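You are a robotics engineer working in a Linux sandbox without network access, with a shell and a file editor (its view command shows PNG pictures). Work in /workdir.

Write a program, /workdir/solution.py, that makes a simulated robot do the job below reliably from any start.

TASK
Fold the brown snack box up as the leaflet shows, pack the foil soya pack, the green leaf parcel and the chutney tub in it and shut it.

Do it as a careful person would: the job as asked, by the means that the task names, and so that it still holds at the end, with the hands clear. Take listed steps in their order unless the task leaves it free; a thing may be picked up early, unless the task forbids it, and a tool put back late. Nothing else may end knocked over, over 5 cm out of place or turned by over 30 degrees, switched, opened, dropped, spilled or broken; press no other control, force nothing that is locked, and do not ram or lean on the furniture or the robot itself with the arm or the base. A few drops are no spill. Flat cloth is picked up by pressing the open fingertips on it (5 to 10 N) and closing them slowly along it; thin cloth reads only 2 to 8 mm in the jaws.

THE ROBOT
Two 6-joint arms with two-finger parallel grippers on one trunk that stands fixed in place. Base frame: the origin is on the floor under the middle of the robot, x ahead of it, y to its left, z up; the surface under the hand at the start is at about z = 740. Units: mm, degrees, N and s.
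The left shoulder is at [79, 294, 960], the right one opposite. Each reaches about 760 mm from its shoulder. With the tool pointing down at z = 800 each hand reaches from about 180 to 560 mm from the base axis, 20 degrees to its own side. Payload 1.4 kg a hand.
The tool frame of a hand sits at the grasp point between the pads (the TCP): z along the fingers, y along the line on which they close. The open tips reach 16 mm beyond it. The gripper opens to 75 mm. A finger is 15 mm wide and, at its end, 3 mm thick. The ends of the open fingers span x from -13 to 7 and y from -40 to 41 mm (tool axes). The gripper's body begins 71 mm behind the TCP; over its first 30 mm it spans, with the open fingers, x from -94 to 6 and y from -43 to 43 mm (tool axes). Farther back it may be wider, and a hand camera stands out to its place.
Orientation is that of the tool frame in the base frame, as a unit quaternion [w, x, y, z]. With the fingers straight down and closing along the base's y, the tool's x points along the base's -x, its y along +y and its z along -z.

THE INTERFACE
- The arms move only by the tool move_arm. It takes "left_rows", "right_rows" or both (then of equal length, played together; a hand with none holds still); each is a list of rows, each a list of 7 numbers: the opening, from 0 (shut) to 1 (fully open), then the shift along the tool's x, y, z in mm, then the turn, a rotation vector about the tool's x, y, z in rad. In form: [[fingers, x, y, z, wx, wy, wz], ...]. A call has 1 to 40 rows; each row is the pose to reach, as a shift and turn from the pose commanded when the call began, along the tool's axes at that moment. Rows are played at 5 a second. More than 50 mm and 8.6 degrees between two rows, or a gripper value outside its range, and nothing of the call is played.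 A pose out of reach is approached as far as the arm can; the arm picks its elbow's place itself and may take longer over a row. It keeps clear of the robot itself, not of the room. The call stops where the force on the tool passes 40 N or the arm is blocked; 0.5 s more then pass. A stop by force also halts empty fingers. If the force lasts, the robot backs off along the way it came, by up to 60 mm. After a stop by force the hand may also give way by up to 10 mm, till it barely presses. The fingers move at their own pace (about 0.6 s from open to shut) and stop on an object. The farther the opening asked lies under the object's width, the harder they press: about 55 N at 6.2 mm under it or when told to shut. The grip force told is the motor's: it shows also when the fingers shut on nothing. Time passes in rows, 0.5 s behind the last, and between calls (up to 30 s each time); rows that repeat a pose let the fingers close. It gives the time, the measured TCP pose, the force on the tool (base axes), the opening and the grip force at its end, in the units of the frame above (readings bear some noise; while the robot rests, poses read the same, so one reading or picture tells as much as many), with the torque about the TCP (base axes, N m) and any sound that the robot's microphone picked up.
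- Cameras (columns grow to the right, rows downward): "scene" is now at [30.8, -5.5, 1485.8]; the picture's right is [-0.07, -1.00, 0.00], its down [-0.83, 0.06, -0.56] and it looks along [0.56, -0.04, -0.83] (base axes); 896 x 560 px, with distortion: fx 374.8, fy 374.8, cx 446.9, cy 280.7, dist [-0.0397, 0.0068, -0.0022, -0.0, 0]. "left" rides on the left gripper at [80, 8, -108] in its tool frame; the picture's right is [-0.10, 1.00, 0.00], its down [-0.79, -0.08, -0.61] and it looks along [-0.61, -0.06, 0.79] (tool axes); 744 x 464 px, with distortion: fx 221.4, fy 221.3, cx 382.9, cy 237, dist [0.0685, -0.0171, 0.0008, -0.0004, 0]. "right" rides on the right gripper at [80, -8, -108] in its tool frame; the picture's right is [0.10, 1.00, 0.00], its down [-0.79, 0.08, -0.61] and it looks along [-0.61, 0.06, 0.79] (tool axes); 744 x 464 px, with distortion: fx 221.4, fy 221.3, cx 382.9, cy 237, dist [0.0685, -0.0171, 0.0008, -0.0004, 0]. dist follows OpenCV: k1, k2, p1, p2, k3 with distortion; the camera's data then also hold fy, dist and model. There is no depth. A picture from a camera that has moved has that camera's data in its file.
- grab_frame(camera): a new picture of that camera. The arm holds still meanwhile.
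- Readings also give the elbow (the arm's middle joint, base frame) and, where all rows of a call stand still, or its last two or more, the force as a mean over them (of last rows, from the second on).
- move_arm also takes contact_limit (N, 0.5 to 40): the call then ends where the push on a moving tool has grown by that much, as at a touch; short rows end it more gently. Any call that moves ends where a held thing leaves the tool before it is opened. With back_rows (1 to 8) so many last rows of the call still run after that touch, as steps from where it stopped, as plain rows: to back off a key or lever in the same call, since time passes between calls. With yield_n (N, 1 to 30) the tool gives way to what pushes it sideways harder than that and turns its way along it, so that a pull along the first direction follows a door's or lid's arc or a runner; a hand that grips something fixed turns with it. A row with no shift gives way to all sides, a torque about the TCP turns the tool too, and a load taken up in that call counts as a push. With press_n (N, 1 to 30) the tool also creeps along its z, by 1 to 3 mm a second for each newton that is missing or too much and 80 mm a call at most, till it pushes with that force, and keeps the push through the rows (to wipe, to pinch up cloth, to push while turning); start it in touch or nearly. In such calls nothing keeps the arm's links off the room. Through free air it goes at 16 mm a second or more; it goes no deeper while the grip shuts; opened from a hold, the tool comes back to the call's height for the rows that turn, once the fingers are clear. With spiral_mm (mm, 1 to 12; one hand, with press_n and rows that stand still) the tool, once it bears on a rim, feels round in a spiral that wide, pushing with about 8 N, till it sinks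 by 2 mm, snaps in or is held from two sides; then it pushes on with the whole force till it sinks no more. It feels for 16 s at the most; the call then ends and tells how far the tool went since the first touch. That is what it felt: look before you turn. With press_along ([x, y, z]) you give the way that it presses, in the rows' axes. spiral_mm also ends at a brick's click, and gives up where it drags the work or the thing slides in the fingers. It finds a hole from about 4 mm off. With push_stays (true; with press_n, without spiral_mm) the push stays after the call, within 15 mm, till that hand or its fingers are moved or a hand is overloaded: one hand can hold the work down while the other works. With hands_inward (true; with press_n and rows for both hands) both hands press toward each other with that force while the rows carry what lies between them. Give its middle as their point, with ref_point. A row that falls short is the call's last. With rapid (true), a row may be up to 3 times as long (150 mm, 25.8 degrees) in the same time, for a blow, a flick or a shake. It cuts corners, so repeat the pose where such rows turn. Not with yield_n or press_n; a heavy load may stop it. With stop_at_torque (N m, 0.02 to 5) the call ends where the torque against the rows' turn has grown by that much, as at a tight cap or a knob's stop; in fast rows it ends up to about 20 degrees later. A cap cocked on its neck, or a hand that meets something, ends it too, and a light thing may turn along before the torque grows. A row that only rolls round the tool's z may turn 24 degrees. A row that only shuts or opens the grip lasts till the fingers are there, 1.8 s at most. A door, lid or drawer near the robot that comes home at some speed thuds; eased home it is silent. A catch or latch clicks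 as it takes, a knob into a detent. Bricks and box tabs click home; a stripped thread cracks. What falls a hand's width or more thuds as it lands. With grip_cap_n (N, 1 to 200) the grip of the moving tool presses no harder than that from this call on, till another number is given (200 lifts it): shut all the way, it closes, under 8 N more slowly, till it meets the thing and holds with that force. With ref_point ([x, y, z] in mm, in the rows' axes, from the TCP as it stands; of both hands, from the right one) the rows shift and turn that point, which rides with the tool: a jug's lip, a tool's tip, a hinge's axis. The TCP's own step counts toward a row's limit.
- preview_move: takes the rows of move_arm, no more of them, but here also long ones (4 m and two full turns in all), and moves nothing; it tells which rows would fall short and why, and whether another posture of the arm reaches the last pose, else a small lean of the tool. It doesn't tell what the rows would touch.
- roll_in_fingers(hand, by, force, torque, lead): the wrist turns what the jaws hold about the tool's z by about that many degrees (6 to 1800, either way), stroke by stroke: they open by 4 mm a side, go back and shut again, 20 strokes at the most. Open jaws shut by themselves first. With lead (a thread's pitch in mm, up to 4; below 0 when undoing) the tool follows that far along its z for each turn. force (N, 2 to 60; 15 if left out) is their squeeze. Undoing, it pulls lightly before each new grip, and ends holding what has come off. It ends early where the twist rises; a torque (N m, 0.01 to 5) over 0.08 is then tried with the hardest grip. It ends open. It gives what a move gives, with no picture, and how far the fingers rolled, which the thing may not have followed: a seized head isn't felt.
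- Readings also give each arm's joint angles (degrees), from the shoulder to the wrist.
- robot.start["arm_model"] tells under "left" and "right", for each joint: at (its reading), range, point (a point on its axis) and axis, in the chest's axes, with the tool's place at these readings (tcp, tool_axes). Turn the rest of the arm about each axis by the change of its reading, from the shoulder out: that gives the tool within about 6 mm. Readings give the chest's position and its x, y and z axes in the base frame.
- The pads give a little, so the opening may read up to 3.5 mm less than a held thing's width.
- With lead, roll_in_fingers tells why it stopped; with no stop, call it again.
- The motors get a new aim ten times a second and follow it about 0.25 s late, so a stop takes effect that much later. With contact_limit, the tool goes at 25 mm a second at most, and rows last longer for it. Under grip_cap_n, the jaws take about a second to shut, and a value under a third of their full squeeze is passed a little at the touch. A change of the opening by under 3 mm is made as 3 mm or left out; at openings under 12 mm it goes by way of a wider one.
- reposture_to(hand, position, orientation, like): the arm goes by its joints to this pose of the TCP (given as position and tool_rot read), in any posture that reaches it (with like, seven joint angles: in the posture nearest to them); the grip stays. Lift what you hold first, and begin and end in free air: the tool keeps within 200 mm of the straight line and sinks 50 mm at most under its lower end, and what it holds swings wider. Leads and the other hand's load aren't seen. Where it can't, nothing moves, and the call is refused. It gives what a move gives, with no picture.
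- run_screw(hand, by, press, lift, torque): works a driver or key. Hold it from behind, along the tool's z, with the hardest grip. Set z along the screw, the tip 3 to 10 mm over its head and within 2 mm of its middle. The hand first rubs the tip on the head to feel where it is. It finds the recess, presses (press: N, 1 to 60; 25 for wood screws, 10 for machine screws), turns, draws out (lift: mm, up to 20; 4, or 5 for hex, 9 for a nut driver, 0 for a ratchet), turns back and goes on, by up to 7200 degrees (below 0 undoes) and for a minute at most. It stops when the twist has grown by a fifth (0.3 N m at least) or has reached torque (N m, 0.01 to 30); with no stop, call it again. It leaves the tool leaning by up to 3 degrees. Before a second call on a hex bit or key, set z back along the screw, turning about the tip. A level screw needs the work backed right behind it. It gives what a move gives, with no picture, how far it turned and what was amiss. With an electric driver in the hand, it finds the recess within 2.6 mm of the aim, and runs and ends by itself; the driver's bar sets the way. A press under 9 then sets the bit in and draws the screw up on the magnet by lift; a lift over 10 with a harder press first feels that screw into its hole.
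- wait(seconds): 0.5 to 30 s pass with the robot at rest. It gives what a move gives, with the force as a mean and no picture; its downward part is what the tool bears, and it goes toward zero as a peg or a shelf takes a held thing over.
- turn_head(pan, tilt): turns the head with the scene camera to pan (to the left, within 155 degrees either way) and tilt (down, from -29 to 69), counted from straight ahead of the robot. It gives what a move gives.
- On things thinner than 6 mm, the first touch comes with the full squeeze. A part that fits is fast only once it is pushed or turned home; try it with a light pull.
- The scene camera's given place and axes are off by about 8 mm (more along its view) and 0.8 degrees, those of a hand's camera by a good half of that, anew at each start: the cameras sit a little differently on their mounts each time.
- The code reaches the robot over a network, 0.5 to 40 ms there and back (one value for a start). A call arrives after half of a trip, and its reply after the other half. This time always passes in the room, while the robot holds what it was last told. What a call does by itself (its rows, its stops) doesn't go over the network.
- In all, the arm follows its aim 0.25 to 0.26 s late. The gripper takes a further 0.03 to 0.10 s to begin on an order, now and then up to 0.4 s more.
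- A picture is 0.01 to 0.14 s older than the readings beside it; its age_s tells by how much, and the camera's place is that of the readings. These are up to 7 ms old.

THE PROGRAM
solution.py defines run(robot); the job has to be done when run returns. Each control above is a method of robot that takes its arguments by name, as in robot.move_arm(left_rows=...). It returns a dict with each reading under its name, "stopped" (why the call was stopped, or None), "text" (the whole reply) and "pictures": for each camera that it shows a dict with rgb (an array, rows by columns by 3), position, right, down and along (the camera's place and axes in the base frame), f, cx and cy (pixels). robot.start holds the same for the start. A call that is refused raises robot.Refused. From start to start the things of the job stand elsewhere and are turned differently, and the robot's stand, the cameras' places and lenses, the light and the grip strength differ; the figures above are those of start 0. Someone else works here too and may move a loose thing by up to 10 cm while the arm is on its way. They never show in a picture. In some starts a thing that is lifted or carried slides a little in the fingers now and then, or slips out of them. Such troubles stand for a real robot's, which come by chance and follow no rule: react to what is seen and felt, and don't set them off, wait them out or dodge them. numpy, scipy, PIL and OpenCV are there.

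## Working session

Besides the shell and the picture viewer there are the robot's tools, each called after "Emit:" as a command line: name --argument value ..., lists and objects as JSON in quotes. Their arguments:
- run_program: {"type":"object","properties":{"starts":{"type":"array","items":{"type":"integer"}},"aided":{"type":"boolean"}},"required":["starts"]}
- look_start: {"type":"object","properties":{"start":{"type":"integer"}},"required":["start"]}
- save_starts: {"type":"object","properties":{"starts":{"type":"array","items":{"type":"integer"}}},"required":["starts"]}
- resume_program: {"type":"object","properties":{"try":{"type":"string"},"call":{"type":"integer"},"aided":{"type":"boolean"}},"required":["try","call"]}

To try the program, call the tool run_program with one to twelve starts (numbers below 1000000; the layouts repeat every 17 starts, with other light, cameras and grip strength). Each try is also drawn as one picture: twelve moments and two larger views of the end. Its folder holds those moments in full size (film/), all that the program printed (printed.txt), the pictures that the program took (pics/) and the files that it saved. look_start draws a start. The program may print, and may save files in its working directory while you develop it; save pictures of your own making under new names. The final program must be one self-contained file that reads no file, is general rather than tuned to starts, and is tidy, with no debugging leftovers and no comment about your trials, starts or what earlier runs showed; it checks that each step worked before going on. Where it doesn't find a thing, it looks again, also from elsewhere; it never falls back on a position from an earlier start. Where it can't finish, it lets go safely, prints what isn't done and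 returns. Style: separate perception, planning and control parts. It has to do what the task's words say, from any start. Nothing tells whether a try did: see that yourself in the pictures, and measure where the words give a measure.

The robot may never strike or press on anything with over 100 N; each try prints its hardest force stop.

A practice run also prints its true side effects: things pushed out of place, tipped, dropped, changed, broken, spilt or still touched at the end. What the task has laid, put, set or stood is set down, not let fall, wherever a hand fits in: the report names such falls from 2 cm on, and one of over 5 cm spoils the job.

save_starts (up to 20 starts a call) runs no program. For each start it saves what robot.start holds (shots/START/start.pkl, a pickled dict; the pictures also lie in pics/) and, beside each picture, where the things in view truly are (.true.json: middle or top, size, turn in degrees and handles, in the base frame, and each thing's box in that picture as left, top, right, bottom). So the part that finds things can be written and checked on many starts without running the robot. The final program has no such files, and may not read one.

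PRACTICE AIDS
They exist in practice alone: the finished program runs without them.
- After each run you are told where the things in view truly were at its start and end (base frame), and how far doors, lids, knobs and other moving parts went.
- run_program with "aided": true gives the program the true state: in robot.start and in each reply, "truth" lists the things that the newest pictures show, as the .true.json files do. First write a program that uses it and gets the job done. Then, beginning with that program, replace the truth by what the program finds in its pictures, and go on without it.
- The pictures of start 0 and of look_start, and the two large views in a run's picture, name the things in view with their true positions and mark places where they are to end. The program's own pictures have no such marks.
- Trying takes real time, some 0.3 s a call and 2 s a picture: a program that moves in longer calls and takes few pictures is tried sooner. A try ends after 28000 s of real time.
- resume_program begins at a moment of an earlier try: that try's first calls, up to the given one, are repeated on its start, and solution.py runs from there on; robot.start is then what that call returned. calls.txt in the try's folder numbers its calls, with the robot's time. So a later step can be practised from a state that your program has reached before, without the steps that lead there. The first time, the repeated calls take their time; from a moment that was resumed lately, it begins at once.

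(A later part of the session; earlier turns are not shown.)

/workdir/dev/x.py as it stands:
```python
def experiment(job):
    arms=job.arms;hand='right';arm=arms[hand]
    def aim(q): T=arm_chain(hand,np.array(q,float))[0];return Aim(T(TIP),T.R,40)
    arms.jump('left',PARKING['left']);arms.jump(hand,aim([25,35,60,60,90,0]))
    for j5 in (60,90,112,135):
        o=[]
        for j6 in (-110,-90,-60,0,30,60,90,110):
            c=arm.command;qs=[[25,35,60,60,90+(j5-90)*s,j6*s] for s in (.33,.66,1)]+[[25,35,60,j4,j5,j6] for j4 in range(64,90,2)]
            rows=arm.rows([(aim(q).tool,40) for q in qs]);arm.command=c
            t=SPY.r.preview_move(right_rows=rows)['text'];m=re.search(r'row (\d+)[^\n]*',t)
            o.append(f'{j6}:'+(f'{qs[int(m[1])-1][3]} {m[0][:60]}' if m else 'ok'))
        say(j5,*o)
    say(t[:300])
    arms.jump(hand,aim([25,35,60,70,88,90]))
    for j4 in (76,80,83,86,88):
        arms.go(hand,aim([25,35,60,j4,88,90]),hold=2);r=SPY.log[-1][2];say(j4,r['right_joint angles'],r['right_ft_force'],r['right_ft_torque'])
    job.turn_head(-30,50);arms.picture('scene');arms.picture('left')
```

```bash
cd /workdir; cat src/a_geometry.py
```

```text
"""Fold a snack box from its flat blank, pack three items in it and shut it.

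The file has five parts: geometry (poses, the arms, the box), perception, planning, control and
the job itself. Units are mm, degrees and N.
"""
import re
from contextlib import suppress
from copy import copy
from functools import cached_property, lru_cache
from itertools import cycle, product

import cv2
import numpy as np
from scipy.ndimage import map_coordinates
from scipy.spatial.transform import Rotation

# ======================================================================================
# Geometry: poses, arm kinematics and the model of the box
# ======================================================================================

X, Y, Z = np.eye(3)
HANDS = ("left", "right")
SIDE = {"left": 1, "right": -1}
OTHER = {"left": "right", "right": "left"}
TABLE_Z = 740.0
LEAFLET_WIDTH = 420.0
JAW_SPAN = 75.0
TIP_LENGTH = 16.0


class Failed(Exception):
    """A step of the job could not be done."""


class Interrupted(Failed):
    """A manoeuvre was broken off: a move stopped early, a grasp missed or something was not in its place."""


def unit(vectors):
    vectors = np.asarray(vectors, float)
    return vectors / (np.linalg.norm(vectors, axis=-1, keepdims=True) + 1e-12)


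def dot(first, second):
    return np.sum(first * second, -1, keepdims=True)


def sin(degrees):
    return np.sin(np.radians(degrees))


def cos(degrees):
    return np.cos(np.radians(degrees))


def acos(ratio):
    return np.degrees(np.arccos(np.clip(ratio, -1, 1)))


def atan2(y, x):
    return np.degrees(np.arctan2(y, x))


def wrap(degrees, period=360):
    return (degrees + period / 2) % period - period / 2


def rotation(axis, degrees=1.0):
    return cv2.Rodrigues(np.radians(np.asarray(axis, float) * degrees))[0]


class Pose:
    """A rigid transform. Calling it maps points; `@` composes."""

    def __init__(self, p=(0, 0, 0), R=None):
        self.p = np.array(p, float)
        self.R = np.eye(3) if R is None else R

    def __call__(self, points):
        return np.asarray(points, float) @ self.R.T + self.p

    def __matmul__(self, other):
        return Pose(self(other.p), self.R @ other.R)

    def inverse(self):
        return Pose(-self.R.T @ self.p, self.R.T)

    def shifted(self, shift):
        return Pose(self.p + shift, self.R)

    def nudged(self, step):
        """This pose after a shift and a turn along its own axes."""
        return self @ Pose(step[:3], rotation(step[3:]))

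    def step_to(self, other):
        turn = Rotation.from_matrix(self.R.T @ other.R).as_rotvec()
        return np.r_[self.R.T @ (other.p - self.p), np.degrees(turn)]

    @property
    def yaw(self):
        return atan2(self.R[1, 0], self.R[0, 0])


def on_table(x, y, yaw):
    return Pose((x, y, TABLE_Z), rotation(Z, yaw))


def turn_about(point, axis, degrees):
    R = rotation(axis, degrees)
    return Pose(point - R @ np.asarray(point, float), R)


class Block:
    """A cuboid, given by the pose of its middle and its size."""

    def __init__(self, pose, size):
        self.pose, self.size = pose, np.array(size, float)

    def distances(self, points):
        """Below 0 for points inside."""
        outside = np.abs(self.pose.inverse()(points)) - self.size / 2
        return np.linalg.norm(np.maximum(outside, 0), axis=-1) + np.minimum(outside.max(-1), 0)

    @property
    def outline(self):
        return self.pose(self.size / 2 * list(product((-1, -0.5, 0, 0.5, 1), (-1, 0, 1), [0])))


# ---- the arms ----
# These functions take one pose or a stack of them.

JOINT_RANGE = np.array([[-148, 173], [-88, 118], [2, 175], [-88, 88], [2, 178], [-118, 118]])
JOINT_STIFFNESS = np.array([80, 80, 80, 10, 10, 10.0])  # N m / rad
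UPPER_ARM, FOREARM, WRIST_LINK, ELBOW_BEND = 264.0, 252.2, 74.0, 13.77
WRIST_IN_TOOL = np.array([-44.0, 0.0, -166.3])


def arm_root(hand):
    return np.array([60.0, 300.0 * SIDE[hand], 960.0])


def arm_chain(hand, joints):
    """The tool's pose, and a point on and the direction of each joint's axis."""
    side, q = SIDE[hand], np.transpose(joints)[..., None]
    radial, lateral = X * cos(q[0]) - side * Y * sin(q[0]), Y * cos(q[0]) + side * X * sin(q[0])

    def link(pitch):
        return radial * sin(pitch) + Z * cos(pitch)

    shoulder = arm_root(hand) + 20 * radial
    elbow = shoulder + UPPER_ARM * link(q[1])
    knuckle = elbow + FOREARM * link(q[1] + q[2] - ELBOW_BEND)
    ahead, across = link(q[1] + q[2] + q[3]), link(q[1] + q[2] + q[3] + 90)
    wrist = knuckle + WRIST_LINK * ahead
    swing, roll = side * (90 - q[4]), -side * q[5]
    sideways, fingers = lateral * cos(swing) + ahead * sin(swing), ahead * cos(swing) - lateral * sin(swing)
    R = np.stack([across * cos(roll) + sideways * sin(roll), sideways * cos(roll) - across * sin(roll), fingers], -1)
    points = np.stack(np.broadcast_arrays(arm_root(hand), shoulder, elbow, knuckle, wrist, wrist), -2)
    axes = np.stack(np.broadcast_arrays(-side * Z, lateral, lateral, lateral, -side * across, -side * fingers), -2)
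    return Pose(wrist - R @ WRIST_IN_TOOL, R), points, axes


def arm_joints(hand, tool, offsets=0.0):
    """The joint readings for a tool pose, and how far they stay inside the arm's limits."""
    side = SIDE[hand]
    wrist = tool.p + tool.R @ WRIST_IN_TOOL - arm_root(hand)
    heading = atan2(wrist[..., 1:2], wrist[..., :1])
    radial, lateral = X * cos(heading) + Y * sin(heading), Y * cos(heading) - X * sin(heading)
    fingers = tool.R[..., 2]
    pitch = atan2(dot(fingers, radial), fingers[..., 2:]) % 360
    reach, height = dot(wrist, radial) - WRIST_LINK * sin(pitch) - 20, wrist[..., 2:] - WRIST_LINK * cos(pitch)
    span = np.hypot(reach, height)
    shoulder = 90 - atan2(height, reach) - acos((UPPER_ARM**2 + span**2 - FOREARM**2) / (2 * UPPER_ARM * span))
    elbow = 180 + ELBOW_BEND - acos((UPPER_ARM**2 + FOREARM**2 - span**2) / (2 * UPPER_ARM * FOREARM))
    across = radial * cos(pitch) - Z * sin(pitch)
    q = np.concatenate([-side * heading, shoulder, elbow, pitch - shoulder - elbow,
                        90 + side * (90 - acos(dot(fingers, lateral))),
                        side * atan2(dot(across, tool.R[..., 1]), dot(across, tool.R[..., 0]))], -1) - offsets
    margins = [q - JOINT_RANGE[:, 0], JOINT_RANGE[:, 1] - q, (UPPER_ARM + FOREARM - span) / 2]
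    return q, np.concatenate(margins, -1).min(-1)


def load_strain(hand, joints, point, force, moment):
    """The degrees by which the joints give when a point of the tool exerts a force and a moment (N m)."""
    tool, points, axes = arm_chain(hand, joints)
    place = tool.p + (tool.R @ point[..., None])[..., 0]
    moments = np.cross(place[..., None, :] - points, force[..., None, :]) / 1000 + moment[..., None, :]
    return np.degrees(np.sum(moments * axes, -1) / JOINT_STIFFNESS)


# ---- the box ----
# Its frame lies on the table under the middle of the base: u across the box toward its left side,
# v toward the front wall, z up.

CARD = 3.0
SIDE_U, SIDE_EDGE, EAR_V, EAR_END = 86.7, 139.1, 88.0, 148.1
WALL_V, WALL_TOP_V, INNER_V, INNER_END = 91.5, 144.5, 151.5, 202.5
LID_V, FLAP_V, FLAP_END, WING_U, WING_EDGE = -145.0, -317.5, -361.3, 82.0, 126.7

HALF_OUTLINE = [(30.5, 202.4), (32, 205.4), (62, 205.4), (63.5, 202.4), (80.9, 202.4), (83.7, 151.5),
                (89.5, 148.1), (127.3, 148.1), (137.3, 128), (137.3, 89), (139.1, 88), (139.1, -88), (137.2, -89),
                (137.2, -128), (127.3, -148.1), (100, -148.1), (90, -149), (98.9, -158.1), (109, -169),
                (119, -184.7), (126.7, -200.3), (126.7, -292.8), (84.1, -309.4), (76.9, -317.4), (65.4, -361.3)]
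OUTLINE = np.array(HALF_OUTLINE + [(-u, v) for u, v in HALF_OUTLINE[::-1]], float)


def outline_samples(spacing=4.0):
    """Points along the straight stretches of the blank's outline, with their outward normals."""
    points, normals = [], []
    for a, b in zip(OUTLINE, np.roll(OUTLINE, -1, 0)):
        length, along = np.linalg.norm(b - a), unit(b - a)
        if length > 14:
            for s in np.linspace(3, length - 3, int(length / spacing)):
                points.append([*(a + s * along), 0])
                normals.append([-along[1], along[0], 0])
    return np.array(points), np.array(normals)


class Panel:
    """A flat part of the blank that turns about a crease on its parent."""

    def __init__(self, parent, crease, heading, corners):
        self.parent = parent
        self.crease = Pose((*crease, 0), rotation(Z, heading))  # x leads out along the unfolded panel
        self.corners = np.array([(u, v, CARD / 2) for u, v in corners], float)
        self.length = self.crease.inverse()(self.corners)[:, 0].max()
        normals = unit(np.cross(np.roll(self.corners, -1, 0) - self.corners, Z))
        self.normals = normals * np.sign(np.sum(normals * (self.corners - self.corners.mean(0)), 1))[:, None]
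        edges = np.c_[self.normals, -np.sum(self.corners * self.normals, 1)]
        self.planes = np.vstack([[0, 0, 1, -CARD / 2], np.resize(edges, (6, 4))])  # its own, then those of its edges


def make_panels():
    def strip(v0, half0, v1, half1):
        return [(half0, v0), (half1, v1), (-half1, v1), (-half0, v0)]

    panels = {
        "base": Panel(None, (0, 0), 0, strip(-WALL_V, SIDE_U, WALL_V, SIDE_U)),
        "front wall": Panel("base", (0, WALL_V), 90, strip(WALL_V, 88, WALL_TOP_V, 88)),
        "wall top": Panel("front wall", (0, WALL_TOP_V), 90, strip(WALL_TOP_V, 84, INNER_V, 84)),
        "inner wall": Panel("wall top", (0, INNER_V), 90, strip(INNER_V, 83.7, INNER_END, 81)),
        "back wall": Panel("base", (0, -WALL_V), -90, strip(-WALL_V, 86.7, LID_V, 86.7)),
        "lid": Panel("back wall", (0, LID_V), -90, strip(LID_V, WING_U, FLAP_V, WING_U)),
        "flap": Panel("lid", (0, FLAP_V), -90, strip(FLAP_V, 77, FLAP_END, 65.4)),
    }
    wing = [(WING_U, -150), (99, -158), (119, -185), (WING_EDGE, -200), (WING_EDGE, -293), (WING_U, -310)]
    ear = [(89.5, EAR_V), (137.3, EAR_V), (137.3, 128), (127.3, EAR_END), (89.5, EAR_END)]
    for name, sign in (("left", 1), ("right", -1)):
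        heading = 90 - 90 * sign
        side = [(SIDE_U, EAR_V), (SIDE_EDGE, EAR_V), (SIDE_EDGE, -EAR_V), (SIDE_U, -EAR_V)]
        panels[name + " side"] = Panel("base", (sign * SIDE_U, 0), heading, np.multiply(side, [sign, 1]))
        panels[name + " wing"] = Panel("lid", (sign * WING_U, -246), heading, np.multiply(wing, [sign, 1]))
        for end, way in (("front", 1), ("back", -1)):
            panels[f"{name} {end} ear"] = Panel(name + " side", (sign * 113.4, way * EAR_V), 90 * way,
                                                np.multiply(ear, [sign, way]))
    return panels


PANELS = make_panels()
SIDES = ("right side", "left side")
FRONT_STRIP = ("front wall", "wall top", "inner wall")
LID_PARTS = ("back wall", "lid", "flap", "left wing", "right wing")


def carried_by(names):
    """These panels and all that hang on them."""
    children = [name for name, panel in PANELS.items() if panel.parent in names]
    return [*names, *carried_by(children)] if children else list(names)


@lru_cache(maxsize=20000)
def folded_panel(name, angles):
    """A panel's placement, planes and corners in the box's frame, for the creases from it down to the base."""
    panel, placement = PANELS[name], Pose()
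    if panel.parent:
        fold = turn_about(panel.crease(CARD / 2 * Z), -panel.crease.R[:, 1], angles[0])
        placement = folded_panel(panel.parent, angles[1:])[0] @ fold
    normals = panel.planes[:, :3] @ placement.R.T
    return placement, np.c_[normals, panel.planes[:, 3] - normals @ placement.p], placement(panel.corners)


class Box:
    """Where the box lies and how far each of its creases is folded."""

    def __init__(self, pose, angles=None):
        self.pose = pose
        self.angles = {**dict.fromkeys(PANELS, 0.0), **(angles or {})}

    def folded(self, angles):
        return Box(self.pose, {**self.angles, **angles})

    def moved(self, pose):
        return Box(pose, self.angles)

    def lineage(self, name):
        return () if name == "base" else (self.angles[name], *self.lineage(PANELS[name].parent))

    def placement(self, name):
        """Maps points of the flat blank on this panel to where they are now."""
        return self.pose @ folded_panel(name, self.lineage(name))[0]

    def crease(self, name, along=0.0):
        """The frame of a panel's crease, fixed to its parent: x outward, y along it, z to the inside."""
        return self.placement(PANELS[name].parent) @ PANELS[name].crease @ Pose(along * Y)

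    def corners(self, name):
        return self.placement(name)(PANELS[name].corners)

    @cached_property
    def parts(self):
        return [folded_panel(name, self.lineage(name)) for name in PANELS]

    @cached_property
    def raised(self):
        """For each panel, whether it stands off the table."""
        return np.array([corners[:, 2].max() > 8 for _, _, corners in self.parts])

    @property
    def landmarks(self):
        """Points well inside the base, its walls and the flat lid, through which no table should be seen."""
        base, lid = (0.85 * corners + 0.15 * corners.mean(0) for corners in map(self.corners, ("base", "lid")))
        rings = [base] + [lid] * int(self.angles["back wall"] < 5) + [base + 42 * Z] * int(self.angles["front wall"] > 80)
        return np.vstack([np.linspace(ring, np.roll(ring, 1, 0), 10, endpoint=False).reshape(-1, 3) for ring in rings])

    def offsets(self, points):
        """For each panel and point: its height over the panel, then how far it is beyond each edge."""
        planes = np.array([planes for _, planes, _ in self.parts])
        return planes[..., :3] @ self.pose.inverse()(points).T + planes[..., 3:]

    def distances(self, points):
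        """From each panel to each point."""
        offsets = self.offsets(points)
        return np.hypot(offsets[:, 0], np.maximum(offsets[:, 1:].max(1), 0)) - CARD / 2


class Rim:
    """Points along the edges and creases of all panels."""

    def __init__(self, spacing):
        rows, self.names = [], []
        for name, panel in PANELS.items():
            hinges = [child.crease.inverse() for child in PANELS.values() if child.parent == name]
            for a, b, normal in zip(panel.corners, np.roll(panel.corners, -1, 0), panel.normals):
                count = int(np.linalg.norm(b - a) / spacing)
                if all(abs(hinge((a + b) / 2)[0]) > 1 for hinge in hinges):
                    on_crease = abs(panel.crease.inverse()((a + b) / 2)[0]) < 1
                    rows += [(a + (k + 0.5) / count * (b - a), unit(b - a), normal, on_crease) for k in range(count)]
                    self.names += [name] * count
        self.points, self.along, self.outward, self.on_crease = map(np.array, zip(*rows))
        self.owner = np.array([list(PANELS).index(name) for name in self.names])

    def of(self, box):
        """The points on a box, with the directions along the edge and out of the panel."""
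        R = box.pose.R @ np.array([placement.R for placement, _, _ in box.parts])
        p = box.pose([placement.p for placement, _, _ in box.parts])
        points, along, outward = np.einsum("nij,knj->kni", R[self.owner], [self.points, self.along, self.outward])
        return points + p[self.owner], along, outward


COARSE_RIM = Rim(22.0)


# ---- the things to pack ----

ITEM_HEIGHT = 21.0
TUB, SOYA, LEAF = "chutney tub", "foil soya pack", "green leaf parcel"
ITEM_SIZES = {TUB: (48.0, 48.0), SOYA: (106.0, 54.0), LEAF: (110.0, 40.0)}


class Item(Block):
    """One of the things to pack. Its foot is the pose under its middle, x along its length."""

    def __init__(self, name, foot):
        super().__init__(foot.shifted(ITEM_HEIGHT / 2 * Z), (*ITEM_SIZES[name], ITEM_HEIGHT))
        self.name, self.foot, self.width = name, foot, ITEM_SIZES[name][1]

    @property
    def landmarks(self):
        """Points well inside its top face, through which no table should be seen."""
        return Block(self.foot.shifted((ITEM_HEIGHT - 3) * Z), self.size - [26, 22, 0]).outline
```

```bash
cd /workdir; sed -n 28,92p src/c_planning.py; cat dev/w.py; cat dev/build.py
```

```text
        self.place, self.R, self.opening = np.asarray(place, float), R, opening
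        self.force, self.point, self.moment = np.array([force, point, moment], float)
        self.shut, self.box, self.touching = shut, box, touching

    @property
    def tool(self):
        return Pose(self.place - self.R @ self.point, self.R)

    def but(self, **changes):
        return Aim(**{**vars(self), **changes})

    def about(self, point):
        """The same pose, given by another point of the tool."""
        return self.but(place=self.tool(point), point=point)

    def shifted(self, shift, **changes):
        return self.but(place=self.place + shift, **changes)

    def relaxed(self, **changes):
        return self.but(force=(0, 0, 0), moment=(0, 0, 0), **changes)

    def opened(self, opening, **changes):
        return self.relaxed(opening=opening, shut=False, **changes)

    def backed(self, distance):
        return self.relaxed().shifted(-distance * self.R[:, 2])

    def lifted(self, height):
        return self.relaxed().shifted(height * Z)

    def landing(self):
        """The aims that set the tool down gently and then put this aim's load on."""
        return [*map(self.lifted, (8, 4, 1.5, 0)), *[self.but(force=n * unit(self.force)) for n in (1, 2.5)], self]

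    def within(self, frame):
        """This aim, given in a frame, as seen from outside that frame."""
        return self.but(place=frame(self.place), R=frame.R @ self.R, force=frame.R @ self.force,
                        moment=frame.R @ self.moment)

    def toward(self, other, share):
        turn, start = Pose(R=self.R).step_to(Pose(R=other.R))[3:], self.tool(other.point)
        return other.but(place=start + share * (other.place - start), R=self.R @ rotation(turn, share),
                         force=self.force + share * (other.force - self.force),
                         moment=self.moment + share * (other.moment - self.moment))


# Parked, the hands are out of the head's view of the table and their cameras look at it from the sides.
PARKING = {hand: Aim((270, 435 * SIDE[hand], 950), attitude(0, 31, 120 * SIDE[hand]), JAW_SPAN) for hand in HANDS}


def stacked(aims, field):
    return np.array([getattr(aim, field) for aim in aims], float)


def tool_poses(aims):
    return Pose([aim.tool.p for aim in aims], stacked(aims, "R"))


def ball_row(start, end, count):
    return np.linspace(start, end, count, axis=-2)


FINGER_BALLS = np.vstack([ball_row([0, 1, 12, 4], [0, 2, -4, 5], 3), ball_row([-1, 4, -14, 7], [-9, 17, -58, 16], 4),
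                          ball_row([-11, 2, 3, 3], [-19, 3, -8, 4], 2), [[-42, 16, -58, 15]],
                          ball_row([-27, 4, -20, 6], [-75, 12, -60, 14], 4)])
import sys,glob,base64,zlib,pickle,os
# build.py experiment.py [try mark]
os.chdir('/workdir')
s=''.join(open(f).read() for f in sorted(glob.glob('src/?_*.py')))
if len(sys.argv)>1:
    st=None
    if len(sys.argv)>2:
        d=glob.glob(f'runs/{sys.argv[2]}*')[0];b=open(f'{d}/state_{sys.argv[3]}.pkl','rb').read();st=base64.b64encode(zlib.compress(b));print(d,'call',pickle.loads(b)[0])
    s+=open('dev/dbg.py').read()+f'\nSTATE={st!r}\n'+''.join(open('dev/'+f).read() for f in sys.argv[1].split(','))
compile(s,'solution.py','exec');open('solution.py','w').write(s)
```

```bash
cd /workdir; cat src/b_perception.py
```

```text
# ======================================================================================
# Perception
# ======================================================================================

class Picture:
    """A camera picture with its lens model. Without a better pose, it takes the one the robot gives."""

    TABLE_COLOUR = np.float32([80, 104, 88])  # light and colour cast are scaled to give this

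    def __init__(self, data, camera=None):
        self.focal = np.array([data["f"], data.get("fy", data["f"])], float)
        self.centre = np.array([data["cx"], data["cy"]], float)
        self.dist = np.array(data.get("dist", np.zeros(5)), float)
        axes = np.array([data["right"], data["down"], data["along"]], float).T
        self.camera = camera or Pose(data["position"], Rotation.from_matrix(axes).as_matrix())
        rgb = cv2.GaussianBlur(np.asarray(data["rgb"], np.float32), (0, 0), 0.7)
        greenish = (rgb[..., 1] > np.max(rgb * [1.14, 0, 1], 2) + 3) & (rgb[..., 2] > 0.65 * rgb[..., 1])
        self.rgb = rgb * self.TABLE_COLOUR / np.median(rgb[greenish], 0) if greenish.mean() > 0.02 else rgb
        red, green = self.rgb[..., 0], self.rgb[..., 1]
        self.warmth = (red - green) / (red + green + 20)  # above 0 on card, below 0 on the table
        self.light = np.log(red + green + 30)
        self.unhidden = np.ones(red.shape, np.uint8)

    @cached_property
    def masks(self):
        red, green, blue = np.moveaxis(self.rgb, 2, 0)
        leaf = (green > 1.2 * red) & (blue < 0.93 * red)
        table = (self.warmth < -0.06) & (blue < 1.1 * green) & (green > 40) & ~leaf
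        pale = (self.warmth > -0.05) & (blue > 0.73 * red) & (green > 120)
        card = (self.warmth > 0.055) & (self.warmth < 0.25) & ~pale
        return {"leaf": leaf, "table": table, "pale": pale, "card": card, "red": self.warmth > 0.25,
                "bare table": cv2.erode(table.astype(np.uint8), disc(7))}

    def shows(self, colour, points):
        """Whether the picture has this colour at each point."""
        return sample(self.masks[colour].astype(np.float32), self.project(points)) > 0.5

    def hide(self, centres, radii):
        """Note that nothing can be seen behind these balls."""
        sizes = radii * self.focal[0] / np.maximum(self.camera.inverse()(centres)[:, 2], 100)
        for pixel, size in zip(self.project(centres), sizes):
            cv2.circle(self.unhidden, np.int32(pixel).tolist(), int(size), 0, -1)

    def project(self, points, camera=None):
        """The pixels of points; those that are not in front of the camera land far outside."""
        local = (camera or self.camera).inverse()(points)
        in_front = local[..., 2] > 0.42 * np.linalg.norm(local, axis=-1)
        depth = np.where(in_front, local[..., 2], np.inf)
        x, y = local[..., 0] / depth, local[..., 1] / depth
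        k1, k2, p1, p2, k3 = self.dist
        r2 = x * x + y * y
        scale = 1 + r2 * (k1 + r2 * (k2 + r2 * k3))
        bent = np.stack([x * scale + 2 * p1 * x * y + p2 * (r2 + 2 * x * x),
                         y * scale + p1 * (r2 + 2 * y * y) + 2 * p2 * x * y], -1)
        return np.where(in_front[..., None], bent * self.focal + self.centre, -1000.0)

    def image_normals(self, points, along, outward, camera=None):
        """Pixels of edge points, and the directions in the picture that lead out across the edge."""
        pixels, ahead, beside = self.project([points, points + along, points + outward], camera)
        tangent, normal = unit(ahead - pixels), beside - pixels
        return pixels, unit(normal - tangent * dot(normal, tangent))


def sample(image, pixels, order=1):
    return map_coordinates(image, [pixels[..., 1], pixels[..., 0]], order=order, cval=0)


def robust_fit(residuals, x, prior, scale, rounds=4):
    """Gauss-Newton with Cauchy weights and a zero-mean prior. Gives the fit and its covariance."""
    x = np.array(x, float)
    stiffness = np.diag(1 / np.square(np.asarray(prior, float)))
    for _ in range(rounds):
        r = residuals(x)
        J = np.stack([(residuals(x + step) - r) / 0.01 for step in np.eye(len(x)) * 0.01], 1)
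        weighted = J / (1 + (r / scale)**2)[:, None]
        covariance = np.linalg.inv(weighted.T @ J + stiffness)
        x -= covariance @ (weighted.T @ r + stiffness @ x)
    return x, covariance


def card_edges(picture, pixels, normals, reach):
    """Where card gives way to table along each normal, and whether it does."""
    steps = np.arange(-reach - 3, reach + 3.1, 0.5)
    lines = sample(picture.warmth, pixels[:, None] + normals[:, None] * steps[:, None])
    inner, outer = lines[:, :-12], lines[:, 12:]
    fall = np.where((inner > 0.03) & (outer < -0.04), lines[:, 4:-8] - lines[:, 8:-4], 0)
    rows, best = np.arange(len(pixels)), fall.argmax(1)
    inner, outer = inner[rows, best, None], outer[rows, best, None]
    cover = np.clip((lines[rows[:, None], best[:, None] + np.arange(13)] - outer) / (inner - outer + 1e-9), 0, 1)
    offset = steps[best] + (cover.sum(1) - 0.5) / 2
    return pixels + normals * offset[:, None], fall[rows, best] > 0.04


def locate_camera(picture, guess, prior=(20, 20, 20, 6, 6, 6), reaches=(26, 16, 8, 4, 3, 2)):
    """A camera's pose in the frame of the flat blank and its covariance, or None."""
    points, outward = outline_samples()
    points[:, 2] = CARD * (np.sum((guess.p - points) * outward, 1) < 0)
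    x = np.zeros(6)
    for reach in reaches:
        pixels, normals = picture.image_normals(points, np.cross(Z, outward), outward, guess.nudged(x))
        edges, found = card_edges(picture, pixels, normals, reach)
        if found.sum() < 60:
            return None

        def misses(x):
            return np.sum((picture.project(points[found], guess.nudged(x)) - edges[found]) * normals[found], 1)

        x, covariance = robust_fit(misses, x, prior, 0.3 + reach / 8)
    if np.mean(np.abs(misses(x)) < 1) < 0.75:
        return None
    return guess.nudged(x), covariance


def locate_mount(pictures, guess):
    """A hand camera's true pose in its tool frame, from the outline of the open fingers."""
    corners = np.array([(6, 56.6, -35), (6, 44.6, -4), (6, 42.1, 15), (7.6, 38.3, 16), (7.6, 39.7, 16),
                        (7.6, 37.5, 16), (-5.7, 37.5, 16), (-31.2, 37.5, -20)]) - [1.5, 0, 0.8]
    points, along = [], []
    for side in (1, -1):
        finger = corners * [1, side, 1]
        for a, b, count in ((0, 1, 8), (1, 2, 8), (4, 3, 3), (5, 6, 5), (6, 7, 12)):
            points += [finger[a] + t * (finger[b] - finger[a]) for t in np.linspace(0.2, 0.8, count)]
            along += [side * unit(finger[b] - finger[a])] * count
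    points, along = np.array(points), np.array(along)
    picture = pictures[0]
    brightness = np.mean([p.rgb.max(2) for p in pictures], 0)
    x = np.zeros(6)
    for reach in (22, 14, 8, 4, 3):
        pixels = picture.project(points, guess.nudged(x))
        normals = unit(picture.project(points + along, guess.nudged(x)) - pixels)[:, ::-1] * [-1, 1]
        steps = np.arange(-reach, reach + 0.1, 0.25)
        lines = sample(brightness, pixels[:, None] + normals[:, None] * steps[:, None], order=3)
        edges = pixels + normals * steps[np.gradient(lines, axis=1).argmax(1), None]
        x, _ = robust_fit(lambda x: 2 * np.sum((picture.project(points, guess.nudged(x)) - edges) * normals, 1),
                          x, [5, 5, 5, 0.4, 0.4, 0.4], reach / 2)
    return guess.nudged(x)


class ArmCalibration:
    """Tells where a tool truly is from where its motors read it.

    The model has an offset for each joint, an error of the arm's root, give under the arm's own
    weight and a correction of the camera's mount. It is fitted to views of the flat blank.
    """

    PRIOR = np.r_[[2.5] * 6, 16, 10, 2, 0.4, 1.0, 1.0, 0.7, 6.0, [1.2] * 3, [0.2] * 3]
    SCATTER = np.diag(np.square([0.7, 0.7, 0.7, 0.15, 0.15, 0.15]))

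    def __init__(self, hand, mount):
        self.hand, self.mount = hand, mount
        self.params = np.zeros(len(self.PRIOR))
        self.views = []

    def sag(self, q, params):
        tool, points, axes = arm_chain(self.hand, q)
        return -np.cross(axes, tool([-25, 0, -100]) - points)[:, 2] / 1000 * np.repeat(params[12:14], 3)

    def true_pose(self, q, params=None):
        params = self.params if params is None else params
        tool = arm_chain(self.hand, q + params[:6] + self.sag(q, params))[0]
        root = Pose(arm_root(self.hand))
        return root.nudged(params[6:12]) @ root.inverse() @ tool

    def unbent_joints(self, tool):
        """The readings for a true pose of the tool if the arm had no weight, and their margin."""
        root = Pose(arm_root(self.hand))
        return arm_joints(self.hand, root @ root.nudged(self.params[6:12]).inverse() @ tool, self.params[:6])

    def joints_for(self, tool):
        """The readings at which the tool is truly at this pose."""
        q = self.unbent_joints(tool)[0]
        return q - self.sag(q, self.params)

    def camera(self, q, params=None):
        params = self.params if params is None else params
        return self.true_pose(q, params) @ self.mount.nudged(params[14:])

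    def add_view(self, q, camera, covariance):
        whitening = np.linalg.inv(np.linalg.cholesky(0.25 * covariance + self.SCATTER))
        self.views.append((q, camera, whitening))

        def misses(params):
            return np.concatenate([w @ seen.step_to(self.camera(at, params)) for at, seen, w in self.views])

        for scale in (100, 3):
            self.params, _ = robust_fit(misses, self.params, self.PRIOR, scale, rounds=1)


def disc(diameter):
    return cv2.getStructuringElement(cv2.MORPH_ELLIPSE, (int(diameter) | 1,) * 2)


def contours(mask):
    """The outlines of a mask's patches, the largest first."""
    found = cv2.findContours(mask.astype(np.uint8), cv2.RETR_EXTERNAL, cv2.CHAIN_APPROX_NONE)[0]
    return sorted(found, key=cv2.contourArea, reverse=True)


class TopView:
    """A picture as seen from straight above, for things at one height over the table."""

    STEP, CORNER = 1.5, np.array([100.0, -850.0])

    def __init__(self, picture, height=0.0):
        self.picture = picture
        cells = np.stack(np.meshgrid(np.arange(560), np.arange(1000)), -1)
        self.points = np.insert(self.CORNER + self.STEP * cells, 2, TABLE_Z + height, axis=-1)

    def mask(self, colour):
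        return self.picture.shows(colour, self.points)

    def cleaned(self, mask, widest_gap, least_width):
        mask = cv2.morphologyEx(mask.astype(np.uint8), cv2.MORPH_CLOSE, disc(widest_gap / self.STEP))
        return cv2.morphologyEx(mask, cv2.MORPH_OPEN, disc(least_width / self.STEP)) > 0

    def outlines(self, mask):
        return [np.float32(self.CORNER + self.STEP * contour[:, 0]) for contour in contours(mask)]


def enclosing_rectangle(outline):
    """The pose (x along its length), length and width of the least rectangle round an outline."""
    middle, (first, second), yaw = cv2.minAreaRect(outline)
    return on_table(*middle, wrap(yaw + 90 * (first < second), 180)), max(first, second), min(first, second)


def find_table(picture):
    """The space over and under the table's top, or None."""
    view = TopView(picture)
    patches = [patch for patch in view.outlines(view.cleaned(view.mask("table"), 0, 15)) if cv2.contourArea(patch) > 3e4]
    if not patches:
        return None
    pose, length, width = enclosing_rectangle(np.vstack(patches))
    return Block(pose, (length, width, 1000))


def find_leaflet(picture, table):
    """The leaflet's board, which leans back from its lower edge; or None."""
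    view = TopView(picture)
    patches = view.outlines(view.cleaned(view.mask("pale") & (table.distances(view.points) < 0), 12, 0))
    if not patches or cv2.contourArea(patches[0]) < 1e4:
        return None
    hull = cv2.approxPolyDP(cv2.convexHull(patches[0]), 5, True)[:, 0]
    left, right = max(zip(hull, np.roll(hull, -1, 0)), key=lambda edge: edge[0][1] - edge[1][1])
    board = on_table(*(left + right) / 2, atan2(*(left - right)[::-1]) - 90) @ Pose(R=rotation(Y, 30))
    doubt = abs(np.linalg.norm(left - right) - LEAFLET_WIDTH)  # either end may have been missed by so much
    return Block(board @ Pose((70, 0, 150)), (150, LEAFLET_WIDTH + doubt + 14, 320))


def find_blank(picture, table):
    """The rough pose of the flat blank, or None."""
    view = TopView(picture)
    patches = view.outlines(view.cleaned(view.mask("card") & (table.distances(view.points) < 5), 12, 20))
    if not patches or cv2.contourArea(patches[0]) < 8e4:
        return None
    middle, _, _ = enclosing_rectangle(patches[0])
    return on_table(*middle.p[:2], wrap(middle.yaw - 90, 180)) @ Pose(-(INNER_END + FLAP_END) / 2 * Y)


def find_items(picture, table):
    """The things to pack that the picture shows whole, by name."""
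    tops, middles = TopView(picture, ITEM_HEIGHT - 2), TopView(picture, ITEM_HEIGHT / 2)
    red = tops.mask("red")
    lid = tops.cleaned(red, 0, 22)
    label = (tops.mask("pale") | red) & (cv2.dilate(lid.astype(np.uint8), disc(5)) == 0)
    masks = {TUB: lid, SOYA: tops.cleaned(label, 10, 12), LEAF: middles.cleaned(middles.mask("leaf"), 12, 12)}
    items = {}
    for name, mask in masks.items():
        for pose, *size in map(enclosing_rectangle, tops.outlines(mask)):
            if np.abs(np.subtract(size, ITEM_SIZES[name])).max() < 20 and table.distances(pose.p) < 0:
                items.setdefault(name, Item(name, on_table(*pose.p[:2], 0) if name == TUB else pose))
    return items


class BoxView:
    """Compares a model of the box with one picture."""

    RIM = Rim(6.0)

    def __init__(self, picture):
        self.picture = picture
        over_table = np.zeros(picture.warmth.shape, np.uint8)
        patches = [patch for patch in contours(picture.masks["table"]) if cv2.contourArea(patch) > 1500]
        if patches:
            cv2.fillConvexPoly(over_table, cv2.convexHull(np.vstack(patches)), 1)
        card = np.where(picture.masks["pale"], -1, np.clip((picture.warmth - 0.01) / 0.07, -1, over_table))
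        self.evidence = card * picture.unhidden

    def cover(self, box):
        """The area of card less the area of table within the box's silhouette."""
        silhouette = np.zeros(self.evidence.shape, np.uint8)
        corners = box.pose([np.resize(corners, (6, 3)) for _, _, corners in box.parts])
        for panel, pixels in zip(PANELS.values(), self.picture.project(corners)):
            if pixels.min() > -1000:
                cv2.fillConvexPoly(silhouette, np.int32(16 * pixels[:len(panel.corners)]), 1, shift=4)
        left, top, width, height = cv2.boundingRect(silhouette)
        window = np.s_[top:top + height, left:left + width]
        return np.sum(self.evidence[window] * silhouette[window])

    def visible_edges(self, box):
        """Which points of the rim the camera sees, their pixels and their normals in the picture."""
        points, along, outward = self.RIM.of(box)
        at_point, at_camera = box.offsets(points), box.offsets([self.picture.camera.p])
        share = at_point[:, :1] / (at_point[:, :1] - at_camera[:, :1] + 1e-9)
        crossing = (at_point + share * (at_camera - at_point))[:, 1:].max(1)
        hidden = (share[:, 0] > 0) & (share[:, 0] < 1) & (np.abs(at_point[:, 0]) > 2) & (crossing < 1)
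        flat = np.array([box.angles[name] < 25 for name in PANELS])[self.RIM.owner]
        in_view = sample(self.picture.unhidden, self.picture.project(points), order=0) > 0
        seen = in_view & ~hidden.any(0) & ~(flat & self.RIM.on_crease)
        return seen, *self.picture.image_normals(points[seen], along[seen], outward[seen])

    def edge_strength(self, pixels, normals, reach):
        """Steps along each normal, and how much the picture looks like an edge of card there."""
        steps = np.arange(-reach - 1, reach + 1.1, 0.5)
        line = pixels[:, None] + normals[:, None] * steps[:, None]
        warmth, light = sample(self.picture.warmth, line), sample(self.picture.light, line)
        cooling = np.maximum(warmth[:, :-4] - warmth[:, 4:], 0)
        return steps[2:-2], np.hypot(cooling / 0.07, (light[:, :-4] - light[:, 4:]) / 0.2)

    def agreement(self, box):
        """For each visible point of the rim: above 0 where the picture bears it out."""
        steps, strength = self.edge_strength(*self.visible_edges(box)[1:], 1.5)
        return np.max(np.tanh(strength**2) * (1 - (steps / 2.5)**2), 1) - 0.3

    def edge_misses(self, box, reach):
        """Finds the edges near the box's rim. Gives a function that tells by how much a box misses them."""
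        seen, pixels, normals = self.visible_edges(box)
        steps, strength = self.edge_strength(pixels, normals, reach)
        weights = (strength / (strength.max(1, keepdims=True) + 1e-9))**6 + 1e-9
        weights *= np.abs(steps - steps[strength.argmax(1), None]) < 1.3
        edges = pixels + normals * (weights @ steps / weights.sum(1))[:, None]
        trust = np.clip(strength.max(1) - 0.4, 0, 1)
        return lambda other: trust * dot(self.picture.project(self.RIM.of(other)[0][seen]) - edges, normals)[:, 0]


class BoxTracker:
    """Fits the pose and the creases of the box to pictures from several cameras."""

    MOVES = np.array([[x, y, 0, 0, 0, turn / 3] for x, y, turn in np.vstack([np.eye(3), -np.eye(3)])])

    def __init__(self, pictures):
        self.views = [BoxView(picture) for picture in pictures]

    def cover(self, box):
        return sum(view.cover(box) for view in self.views)

    def agreement(self, box):
        return np.concatenate([view.agreement(box) for view in self.views])

    def score(self, box):
        return self.cover(box) / 8 + self.agreement(box).sum()

    def slide_to_fit(self, box, steps):
        for step in steps:
            while True:
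                best = max([box] + [box.moved(box.pose.nudged(step * move)) for move in self.MOVES], key=self.cover)
                if best is box:
                    break
                box = best
        return box

    def refine(self, box, free, reaches):
        def changed(x):
            return Box(box.pose.nudged([x[0], x[1], 0, 0, 0, x[2]]),
                       {**box.angles, **{name: box.angles[name] + turn for name, turn in zip(free, x[3:])}})

        x = np.zeros(3 + len(free))
        for reach in reaches:
            measures = [view.edge_misses(changed(x), reach) for view in self.views]
            x, _ = robust_fit(lambda x: np.concatenate([misses(changed(x)) for misses in measures]),
                              x, [10, 10, 4] + [4] * len(free), 0.3 + reach / 6, rounds=2)
        return changed(x)

    def best_guess(self, box, doubts, measure):
        for guesses in doubts:
            box = max([box] + [box.folded(angles) for angles in guesses], key=measure)
        return box

    def fit_silhouette(self, box, doubts):
        for steps in ((32, 16, 8), (8, 4, 2)):
            box = self.refine(self.slide_to_fit(self.best_guess(box, doubts, self.cover), steps), [], (3,))
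        return box

    def fit_edges(self, box, doubts):
        for reaches in ((9, 6, 4), (3,)):
            box = self.best_guess(self.refine(box, [], reaches), doubts, self.score)
        return self.refine(box, [name for guesses in doubts for name in guesses[0]], (3, 3, 2, 1.5))

    def track(self, box, doubts=()):
        """The box as it is now, from what it should be. Each doubt lists angles that some creases may have."""
        best = max((self.fit_edges(start, doubts) for start in (box, self.fit_silhouette(box, doubts))), key=self.score)
        generator = np.random.default_rng(0)
        for spread in np.linspace(10, 30, 16):
            if self.agreement(best).mean() < 0.4:
                start = box.moved(best.pose.nudged(spread * generator.normal(size=3) @ self.MOVES[:3]))
                best = max(best, self.fit_edges(start, doubts), key=self.score)
        return best

    def shows_front_wall_open(self, box):
        sprung = [dict(zip(FRONT_STRIP, angles)) for angles in product((15, 35, 55), (45,), (40, 65))]
        return max(self.score(box.folded(angles)) for angles in sprung) > self.score(box) + 30
```

```bash
cd /workdir/dev; wc -c w.py one.py x.py dbg.py; cat dbg.py; echo ------; cat one.py; echo -----; cat ed.py; echo ----; cat S.py; echo ----; cat M.py
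```

```text
   0 w.py
 110 one.py
1024 x.py
8175 dbg.py
9309 total


import pickle,base64,zlib,traceback,time,io
np.set_printoptions(precision=1,suppress=True,linewidth=200)
SH={'right side':'RS','left side':'LS','right front ear':'RFE','left front ear':'LFE','right back ear':'RBE','left back ear':'LBE','front wall':'FW','wall top':'WT','inner wall':'IW','back wall':'BW','lid':'LID','right lid wing':'RW','left lid wing':'LW','lid flap':'FL'}
KEY={k.replace('lid ',''):v for k,v in SH.items()}
CHEAT=False;SAVE=True;LASTSTEP=99
def short(n): return KEY.get(n) or (''.join(w[0] for w in n.split()).upper() if ' ' in n else n)
def show(plan):
    o=[]
    for k,v in plan.settings.items():
        d=(plan.manoeuvre.__kwdefaults__ or {}).get(k)
        if k=='room' or (isinstance(d,Near) and abs(d.best-v)<3): continue
        if k=='item': o.append('%s(%d,%d,%d)'%(v.name.split()[1],*v.foot.p[:2],v.foot.yaw))
        elif isinstance(v,Pose): o.append('->(%d,%d,%d)'%(*v.p[:2],v.yaw))
        elif isinstance(v,str): o.append(short(v))
        elif np.isscalar(v): o.append(f'{k}{v:.0f}')
    return f"{plan.manoeuvre.__name__} {' '.join(o)} P{plan.penalty:.0f} "+' '.join(f'{short(k)}:{g:.0f}' for k,g in sorted(plan.gaps.items(),key=lambda kv:kv[1])[:3] if g<4)
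class Spy:
    def __init__(s,r,n=0):
        s.r=r;s.start=r.start;s.Refused=r.Refused;s.n=n;s.T={};s.fresh={};s.log=[];s.job=None;s.t=0;s.G=Pose();s.last={};s.see(r.start);s.f=open('log.txt','w');s.f2=open('trace.txt','w')
    def see(s,r):
        s.t=r.get('t',s.t)
        for t in r.get('truth',[]):
            k=t['name'].replace('brown snack box ','');k=SH.get(k,k);s.T[k]=t;s.fresh[k]=s.n
    def __getattr__(s,k):
        def f(**kw):
            try: r=getattr(s.r,k)(**kw)
            except s.Refused as e: s.n+=1;say('! refused',k,e);raise
            s.n+=1;s.see(r)
            for a,v in r.items():
                if not a.startswith(('left_','right_','chest','head','left joints','right joints')) and a not in('text','t','truth','pictures','stops so far') and not a.startswith('stopped in') and v: say('!',where(),a,str(v)[:130])
            s.log.append((s.n,k,{a:v for a,v in r.items() if a not in('pictures','text')}))
            if k in('move_arm','wait'):
                hs=[h for h in HANDS if h+'_rows' in kw]
                print(s.n,where(),*[f"{h[0].upper()}{len(kw[h+'_rows'])} F{np.round(r[h+'_ft_force']).astype(int)} w{r[h+'_gripper_width']:.1f}" for h in hs],boxs(),changed(),file=s.f2,flush=True)
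            return r
        return f
MAN=set()
def where():
    st=[f for f in traceback.extract_stack() if 'self.perform' not in f.line and f.name in MAN|{'back_out','park','calibrate','settle','reach','release','take_hold','steady','lift_off','pick_up','put_down'}]
    return '/'.join(f.name[:9]+(':%d'%(f.lineno-globals()[f.name].__code__.co_firstlineno) if f.name in globals() else '') for f in st)
def say(*a):
    t=' '.join(f'{x:.1f}' if isinstance(x,float) else str(x) for x in (SPY.n,)+a)
    print(t,file=SPY.f,flush=True);print('#',t,file=SPY.f2,flush=True)
def ang(k): return SPY.T[k]['now'] if k in SPY.T else float('nan')
def changed():
    o=[]
    for k in SH.values():
        if k in SPY.T and abs(ang(k)-SPY.last.get(k,0))>1.5: SPY.last[k]=ang(k);o.append(f'{k}={ang(k):.0f}')
    for k in ITEM_SIZES:
        if k in SPY.T and np.abs(np.subtract(SPY.T[k]['centre'],SPY.last.get(k,0))).max()>3: SPY.last[k]=SPY.T[k]['centre'];o.append('%s(%d,%d,%d,t%d)'%(k.split()[1],*SPY.G(SPY.last[k]),SPY.T[k].get('tilt',0)))
    return ' '.join(o)
def tbox():
    b=SPY.T['brown snack box'];return on_table(*b['centre'][:2],b['yaw']+180)
def boxs():
    b=SPY.T.get('brown snack box')
    if not b: return ''
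    P=SPY.G@tbox();v=np.r_[P.p[:2],b['centre'][2],P.yaw,b['tilt']]
    if np.abs(v-SPY.last.get('box',0)).max()<1.5: return ''
    SPY.last['box']=v;return '@(%d,%d,%d,%d,t%d)'%tuple(v)
def tB(): return Box(SPY.G@tbox(),{k:ang(v) for k,v in KEY.items() if v in SPY.T})
def titems(): return {k:Item(k,SPY.G@on_table(*SPY.T[k]['centre'][:2],wrap(SPY.T[k]['yaw'],180)*(k!=TUB))) for k in ITEM_SIZES if k in SPY.T}
class Enc(pickle.Pickler):
    def persistent_id(s,o):
        if isinstance(o,Spy): return ('spy',)
        if isinstance(o,type) and globals().get(o.__name__) is o and o.__module__==Pose.__module__: return ('cls',o.__name__)
        for h in HANDS:
            if o is PARKING[h]: return ('park',h)
class Dec(pickle.Unpickler):
    def persistent_load(s,p): return globals().get('SPY') if p[0]=='spy' else globals()[p[1]] if p[0]=='cls' else PARKING[p[1]]
def enc(o): b=io.BytesIO();Enc(b).dump(o);return b.getvalue()
def dec(b): return Dec(io.BytesIO(b)).load()
def mark():
    pickle.dump((SPY.n,enc((SPY.job,SPY.G,SPY.step)),SPY.T),open(f'state_{SPY.n}.pkl','wb'))
PICS={}
_pi=Picture.__init__
def pi(self,data,camera=None): _pi(self,data,camera);self.data=data
Picture.__init__=pi
_pic=Arms.picture
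def pic(self,camera):
    p=_pic(self,camera);PICS[camera]=p;return p
Arms.picture=pic
def dump(name,cams,**more):
    if SAVE: open(f'{name}_{SPY.n:04d}.pkl','wb').write(enc(dict(views=[({k:(np.array(v) if k=='rgb' else v) for k,v in dict(PICS[c].data).items()},PICS[c].camera) for c in cams],true=SPY.T and tB(),items=titems(),table=SPY.job.room.table,**more)))
_look=Job.look
def look(job,*creases,**k):
    prior=job.room.box;t0=time.process_time();_look(job,*creases,**k);b=job.room.box
    dump('look',('scene',*HANDS),prior=prior,creases=creases,est=b)
    names=[n for c in creases for n in guesses_for(c)[0]];o=['(%d,%d,%d)'%(*b.pose.p[:2],b.pose.yaw)]
    if SPY.T:
        t=tB();e=t.pose.step_to(b.pose)[[0,1,5]]
        if np.abs(e*[1,1,2]).max()>2: o.append(f'ERR{e}')
        for n in KEY:
            bad=bool(abs(b.angles[n]-t.angles[n])>5)
            if n in names or abs(b.angles[n]-t.angles[n])>9: o.append(f'{KEY[n]}={b.angles[n]:.0f}'+(f'/{t.angles[n]:.0f}'+'*'*(n in names))*bad)
        for n,i in titems().items():
            if n not in job.items: o.append(n.split()[1]+' unseen')
            elif np.linalg.norm(job.items[n].foot.p-i.foot.p)>6: o.append(n.split()[1]+f' off{(job.items[n].foot.p-i.foot.p)[:2]}')
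        if CHEAT: job.room.box=t;job.note_things(PICS['scene'])
    else: o+=[f'{KEY[n]}={b.angles[n]:.0f}' for n in names]
    say('  look',*o);mark()
Job.look=look
_run=Plan.run
def prun(plan,arms):
    if isinstance(arms,Rehearsal): return _run(plan,arms)
    MAN.add(plan.manoeuvre.__name__);say(show(plan))
    try: return _run(plan,arms)
    except Exception as e: say('! INT',str(e)[:100]);raise
Plan.run=prun
_conf=Arms.moved_things
def conf(self,hand):
    r=_conf(self,hand)
    if r-set(self[hand].aim.touching or () if self[hand].aim.shut else ()): dump('confirm',('scene',hand),landmarks=self.landmarks);say('! moved',*r)
    return r
Arms.moved_things=conf
_loc=Arms.locate
def loc(self,hand,item):
    try:
        r=_loc(self,hand,item);t=titems().get(item.name)
        say('  locate','unseen' if r is item else item.foot.step_to(r.foot)[[0,1,5]],'err',t and t.foot.step_to(r.foot)[[0,1,5]]);return r
    finally: dump('locate',(hand,),item=item)
Arms.locate=loc
def whole(job):
    for k,(name,step) in enumerate(job.steps()):
        if SPY.step<=k<=LASTSTEP:
            SPY.step=k;step()
            if k==0:
                if SPY.T: SPY.G=job.room.box.pose@tbox().inverse()
                L=job.leaflet;say('ready views',*[len(job.arms[h].calibration.views) for h in HANDS],'G',SPY.T and tbox().step_to(job.room.box.pose)[[0,1,5]],'leaflet',L and np.r_[L.pose((-70,0,-150))[:2],L.pose.yaw,L.size[1]].round());mark()
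    say('DONE')
experiment=whole
Arms.slack=frozenset()
def run(robot):
    global SPY
    if STATE:
        n,j,T=pickle.loads(zlib.decompress(base64.b64decode(STATE)));SPY=Spy(robot,n);SPY.T={**T,**SPY.T};job,SPY.G,SPY.step=dec(j)
    else: SPY=Spy(robot);job=Job(SPY);SPY.step=0
    SPY.job=job
    try: experiment(job)
    except Exception as e:
        say('FAILED',repr(e)[:150],[] if isinstance(e,Failed) else [f'{f.name}:{f.line[:60]}' for f in traceback.extract_tb(e.__traceback__)[-4:]])
    pickle.dump(SPY.log,open('log.pkl','wb'));SPY.last={};say('end t=%d cpu=%d'%(SPY.t,time.process_time()),boxs(),changed())
------
class Enough(Exception): pass
_pf=Job.perform
def pf(job,*a,**k): _pf(job,*a,**k);raise Enough
Job.perform=pf
-----
class F:
    def __init__(f,name): f.path=[p for p in __import__('glob').glob(f'/workdir/src/{name}*.py')+['/workdir/dev/'+name]][0];f.s=open(f.path).read()
    def __enter__(f): return f
    def __exit__(f,t,*a):
        if t is None: open(f.path,'w').write(f.s)
    def rep(f,a,b):
        assert f.s.count(a)==1,(f.s.count(a),a)
        f.s=f.s.replace(a,b)
    def between(f,a,b,new):
        assert f.s.count(a)==1,(f.s.count(a),a)
        i=f.s.index(a);j=f.s.index(b,i) if b else len(f.s);f.s=f.s[:i]+new+f.s[j:]
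----
import glob,pickle,json,sys,time,os
_s="".join(open(f).read() for f in sorted(glob.glob("/workdir/src/?_*.py")));open("/tmp/all.py","w").write(_s);exec(compile(_s,"/tmp/all.py","exec"))
_d=open('/workdir/dev/dbg.py').read();exec(_d[:_d.index('PICS={}')])
from PIL import Image
def loadpic(path):
    c=json.load(open(path+'.json'));c['rgb']=np.array(Image.open(path+'.png').convert('RGB'));return Picture(c)
def rdir(run): return sorted(glob.glob(f'/workdir/runs/{int(run):03d}*'))[0]
def state(run,n): return dec(pickle.load(open(f'{rdir(run)}/state_{n}.pkl','rb'))[1])[0]
def load(path):
    d=dec(open(path,'rb').read());d['pics']=[Picture(*v) for v in d['views']];return d
----
# M.py run: one compact paragraph per start
import glob,re,sys
AB={'set_aside':'as','rake':'rk','pry':'p','crease_over':'c','slide':'s','fold_ear':'e','roll_front_wall':'FW','raise_back_wall':'BW','fold_lid_panel':'w','pack':'pk','shut_lid':'SH'}
for d in sorted(glob.glob(f'/workdir/runs/{sys.argv[1]}*'),key=lambda d:int(d.split('start')[1])):
    o=[];m=None
    for l in open(d+'/log.txt'):
        w=l.split();n=w[0]
        if w[1] in AB:
            m=AB[w[1]];P=int(re.search(r' P(\d+)',l)[1]);o.append((f'{n}:' if m in('FW','SH','rk') else '')+m+(f'(P{P})' if P>19 else ''))
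        elif w[1]=='look':
            A=re.findall(r'([A-Z]+)=(-?\d+)(/-?\d+)?(\*?)',l);B=[a for a in A if m in('BW','SH') or a[0] not in('BW','LID')]
            k={'BW':2,'SH':2,'FW':1,'s':0,'as':0,'rk':0,'pk':0}.get(m,1)
            o[-1]+=','.join(a[1]+a[2] for a in B[:k])
            o+=[f'[{n} {a[0]}={a[1]}{a[2]}{a[3]}]' for a in A if a not in B[:k] and a[2] and abs(int(a[1])-int(a[2][1:]))>13]
            e=re.search(r'ERR\[(.*?)\]',l)
            if e and max(abs(float(x))*f for x,f in zip(e[1].split(),(1,1,2)))>5: o.append(f'[{n} ERR{e[1]}]')
            if m!='SH': o+=[f'[{n} {x}]' for x in re.findall(r'\w+ unseen|\w+ off\[.*?\]',l)]
        elif w[1]=='!':
            if 'click' in l: o[-1]+='+'*l.count('click')
            elif 'INT stopped' in l or 'INT left hand out' in l or 'INT right hand out' in l: o[-1]+='INT'
            elif 'left the tool' in l and w[2].startswith(('pry','crease')): pass
            else:
                t=re.sub(r'; the command.*|stopped stopped in |\(the readings.*|the force on the tool passed its limit at |the arm was |out of reach, approached as far as the arm can|hand|the ','',' '.join(w[2:]));o.append(f'<{n} {t[:95]}>')
        elif w[1]=='locate':
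            e=re.search(r'err \[(.*?)\]',l)
            if 'unseen' in l or e and max(abs(float(x)) for x in e[1].split()[:2])>6: o.append(f'[{n} {" ".join(w[1:])}]')
        elif w[1]=='ready': o.append('v'+w[3]+','+w[4])
        elif w[1] in('DONE','FAILED'): o.append(' '.join(w)[:230])
        elif w[1]=='end': o.append(' '.join(x for x in w[2:] if not re.match(r'[A-Z]+=(8[6-9]|9[0-4])$|WT=7[5-9]|IW=10[0-3]|cpu|.*,753,t0',x)))
    print(d.split('_')[-1],re.sub(' +',' ',' '.join(o)))
```

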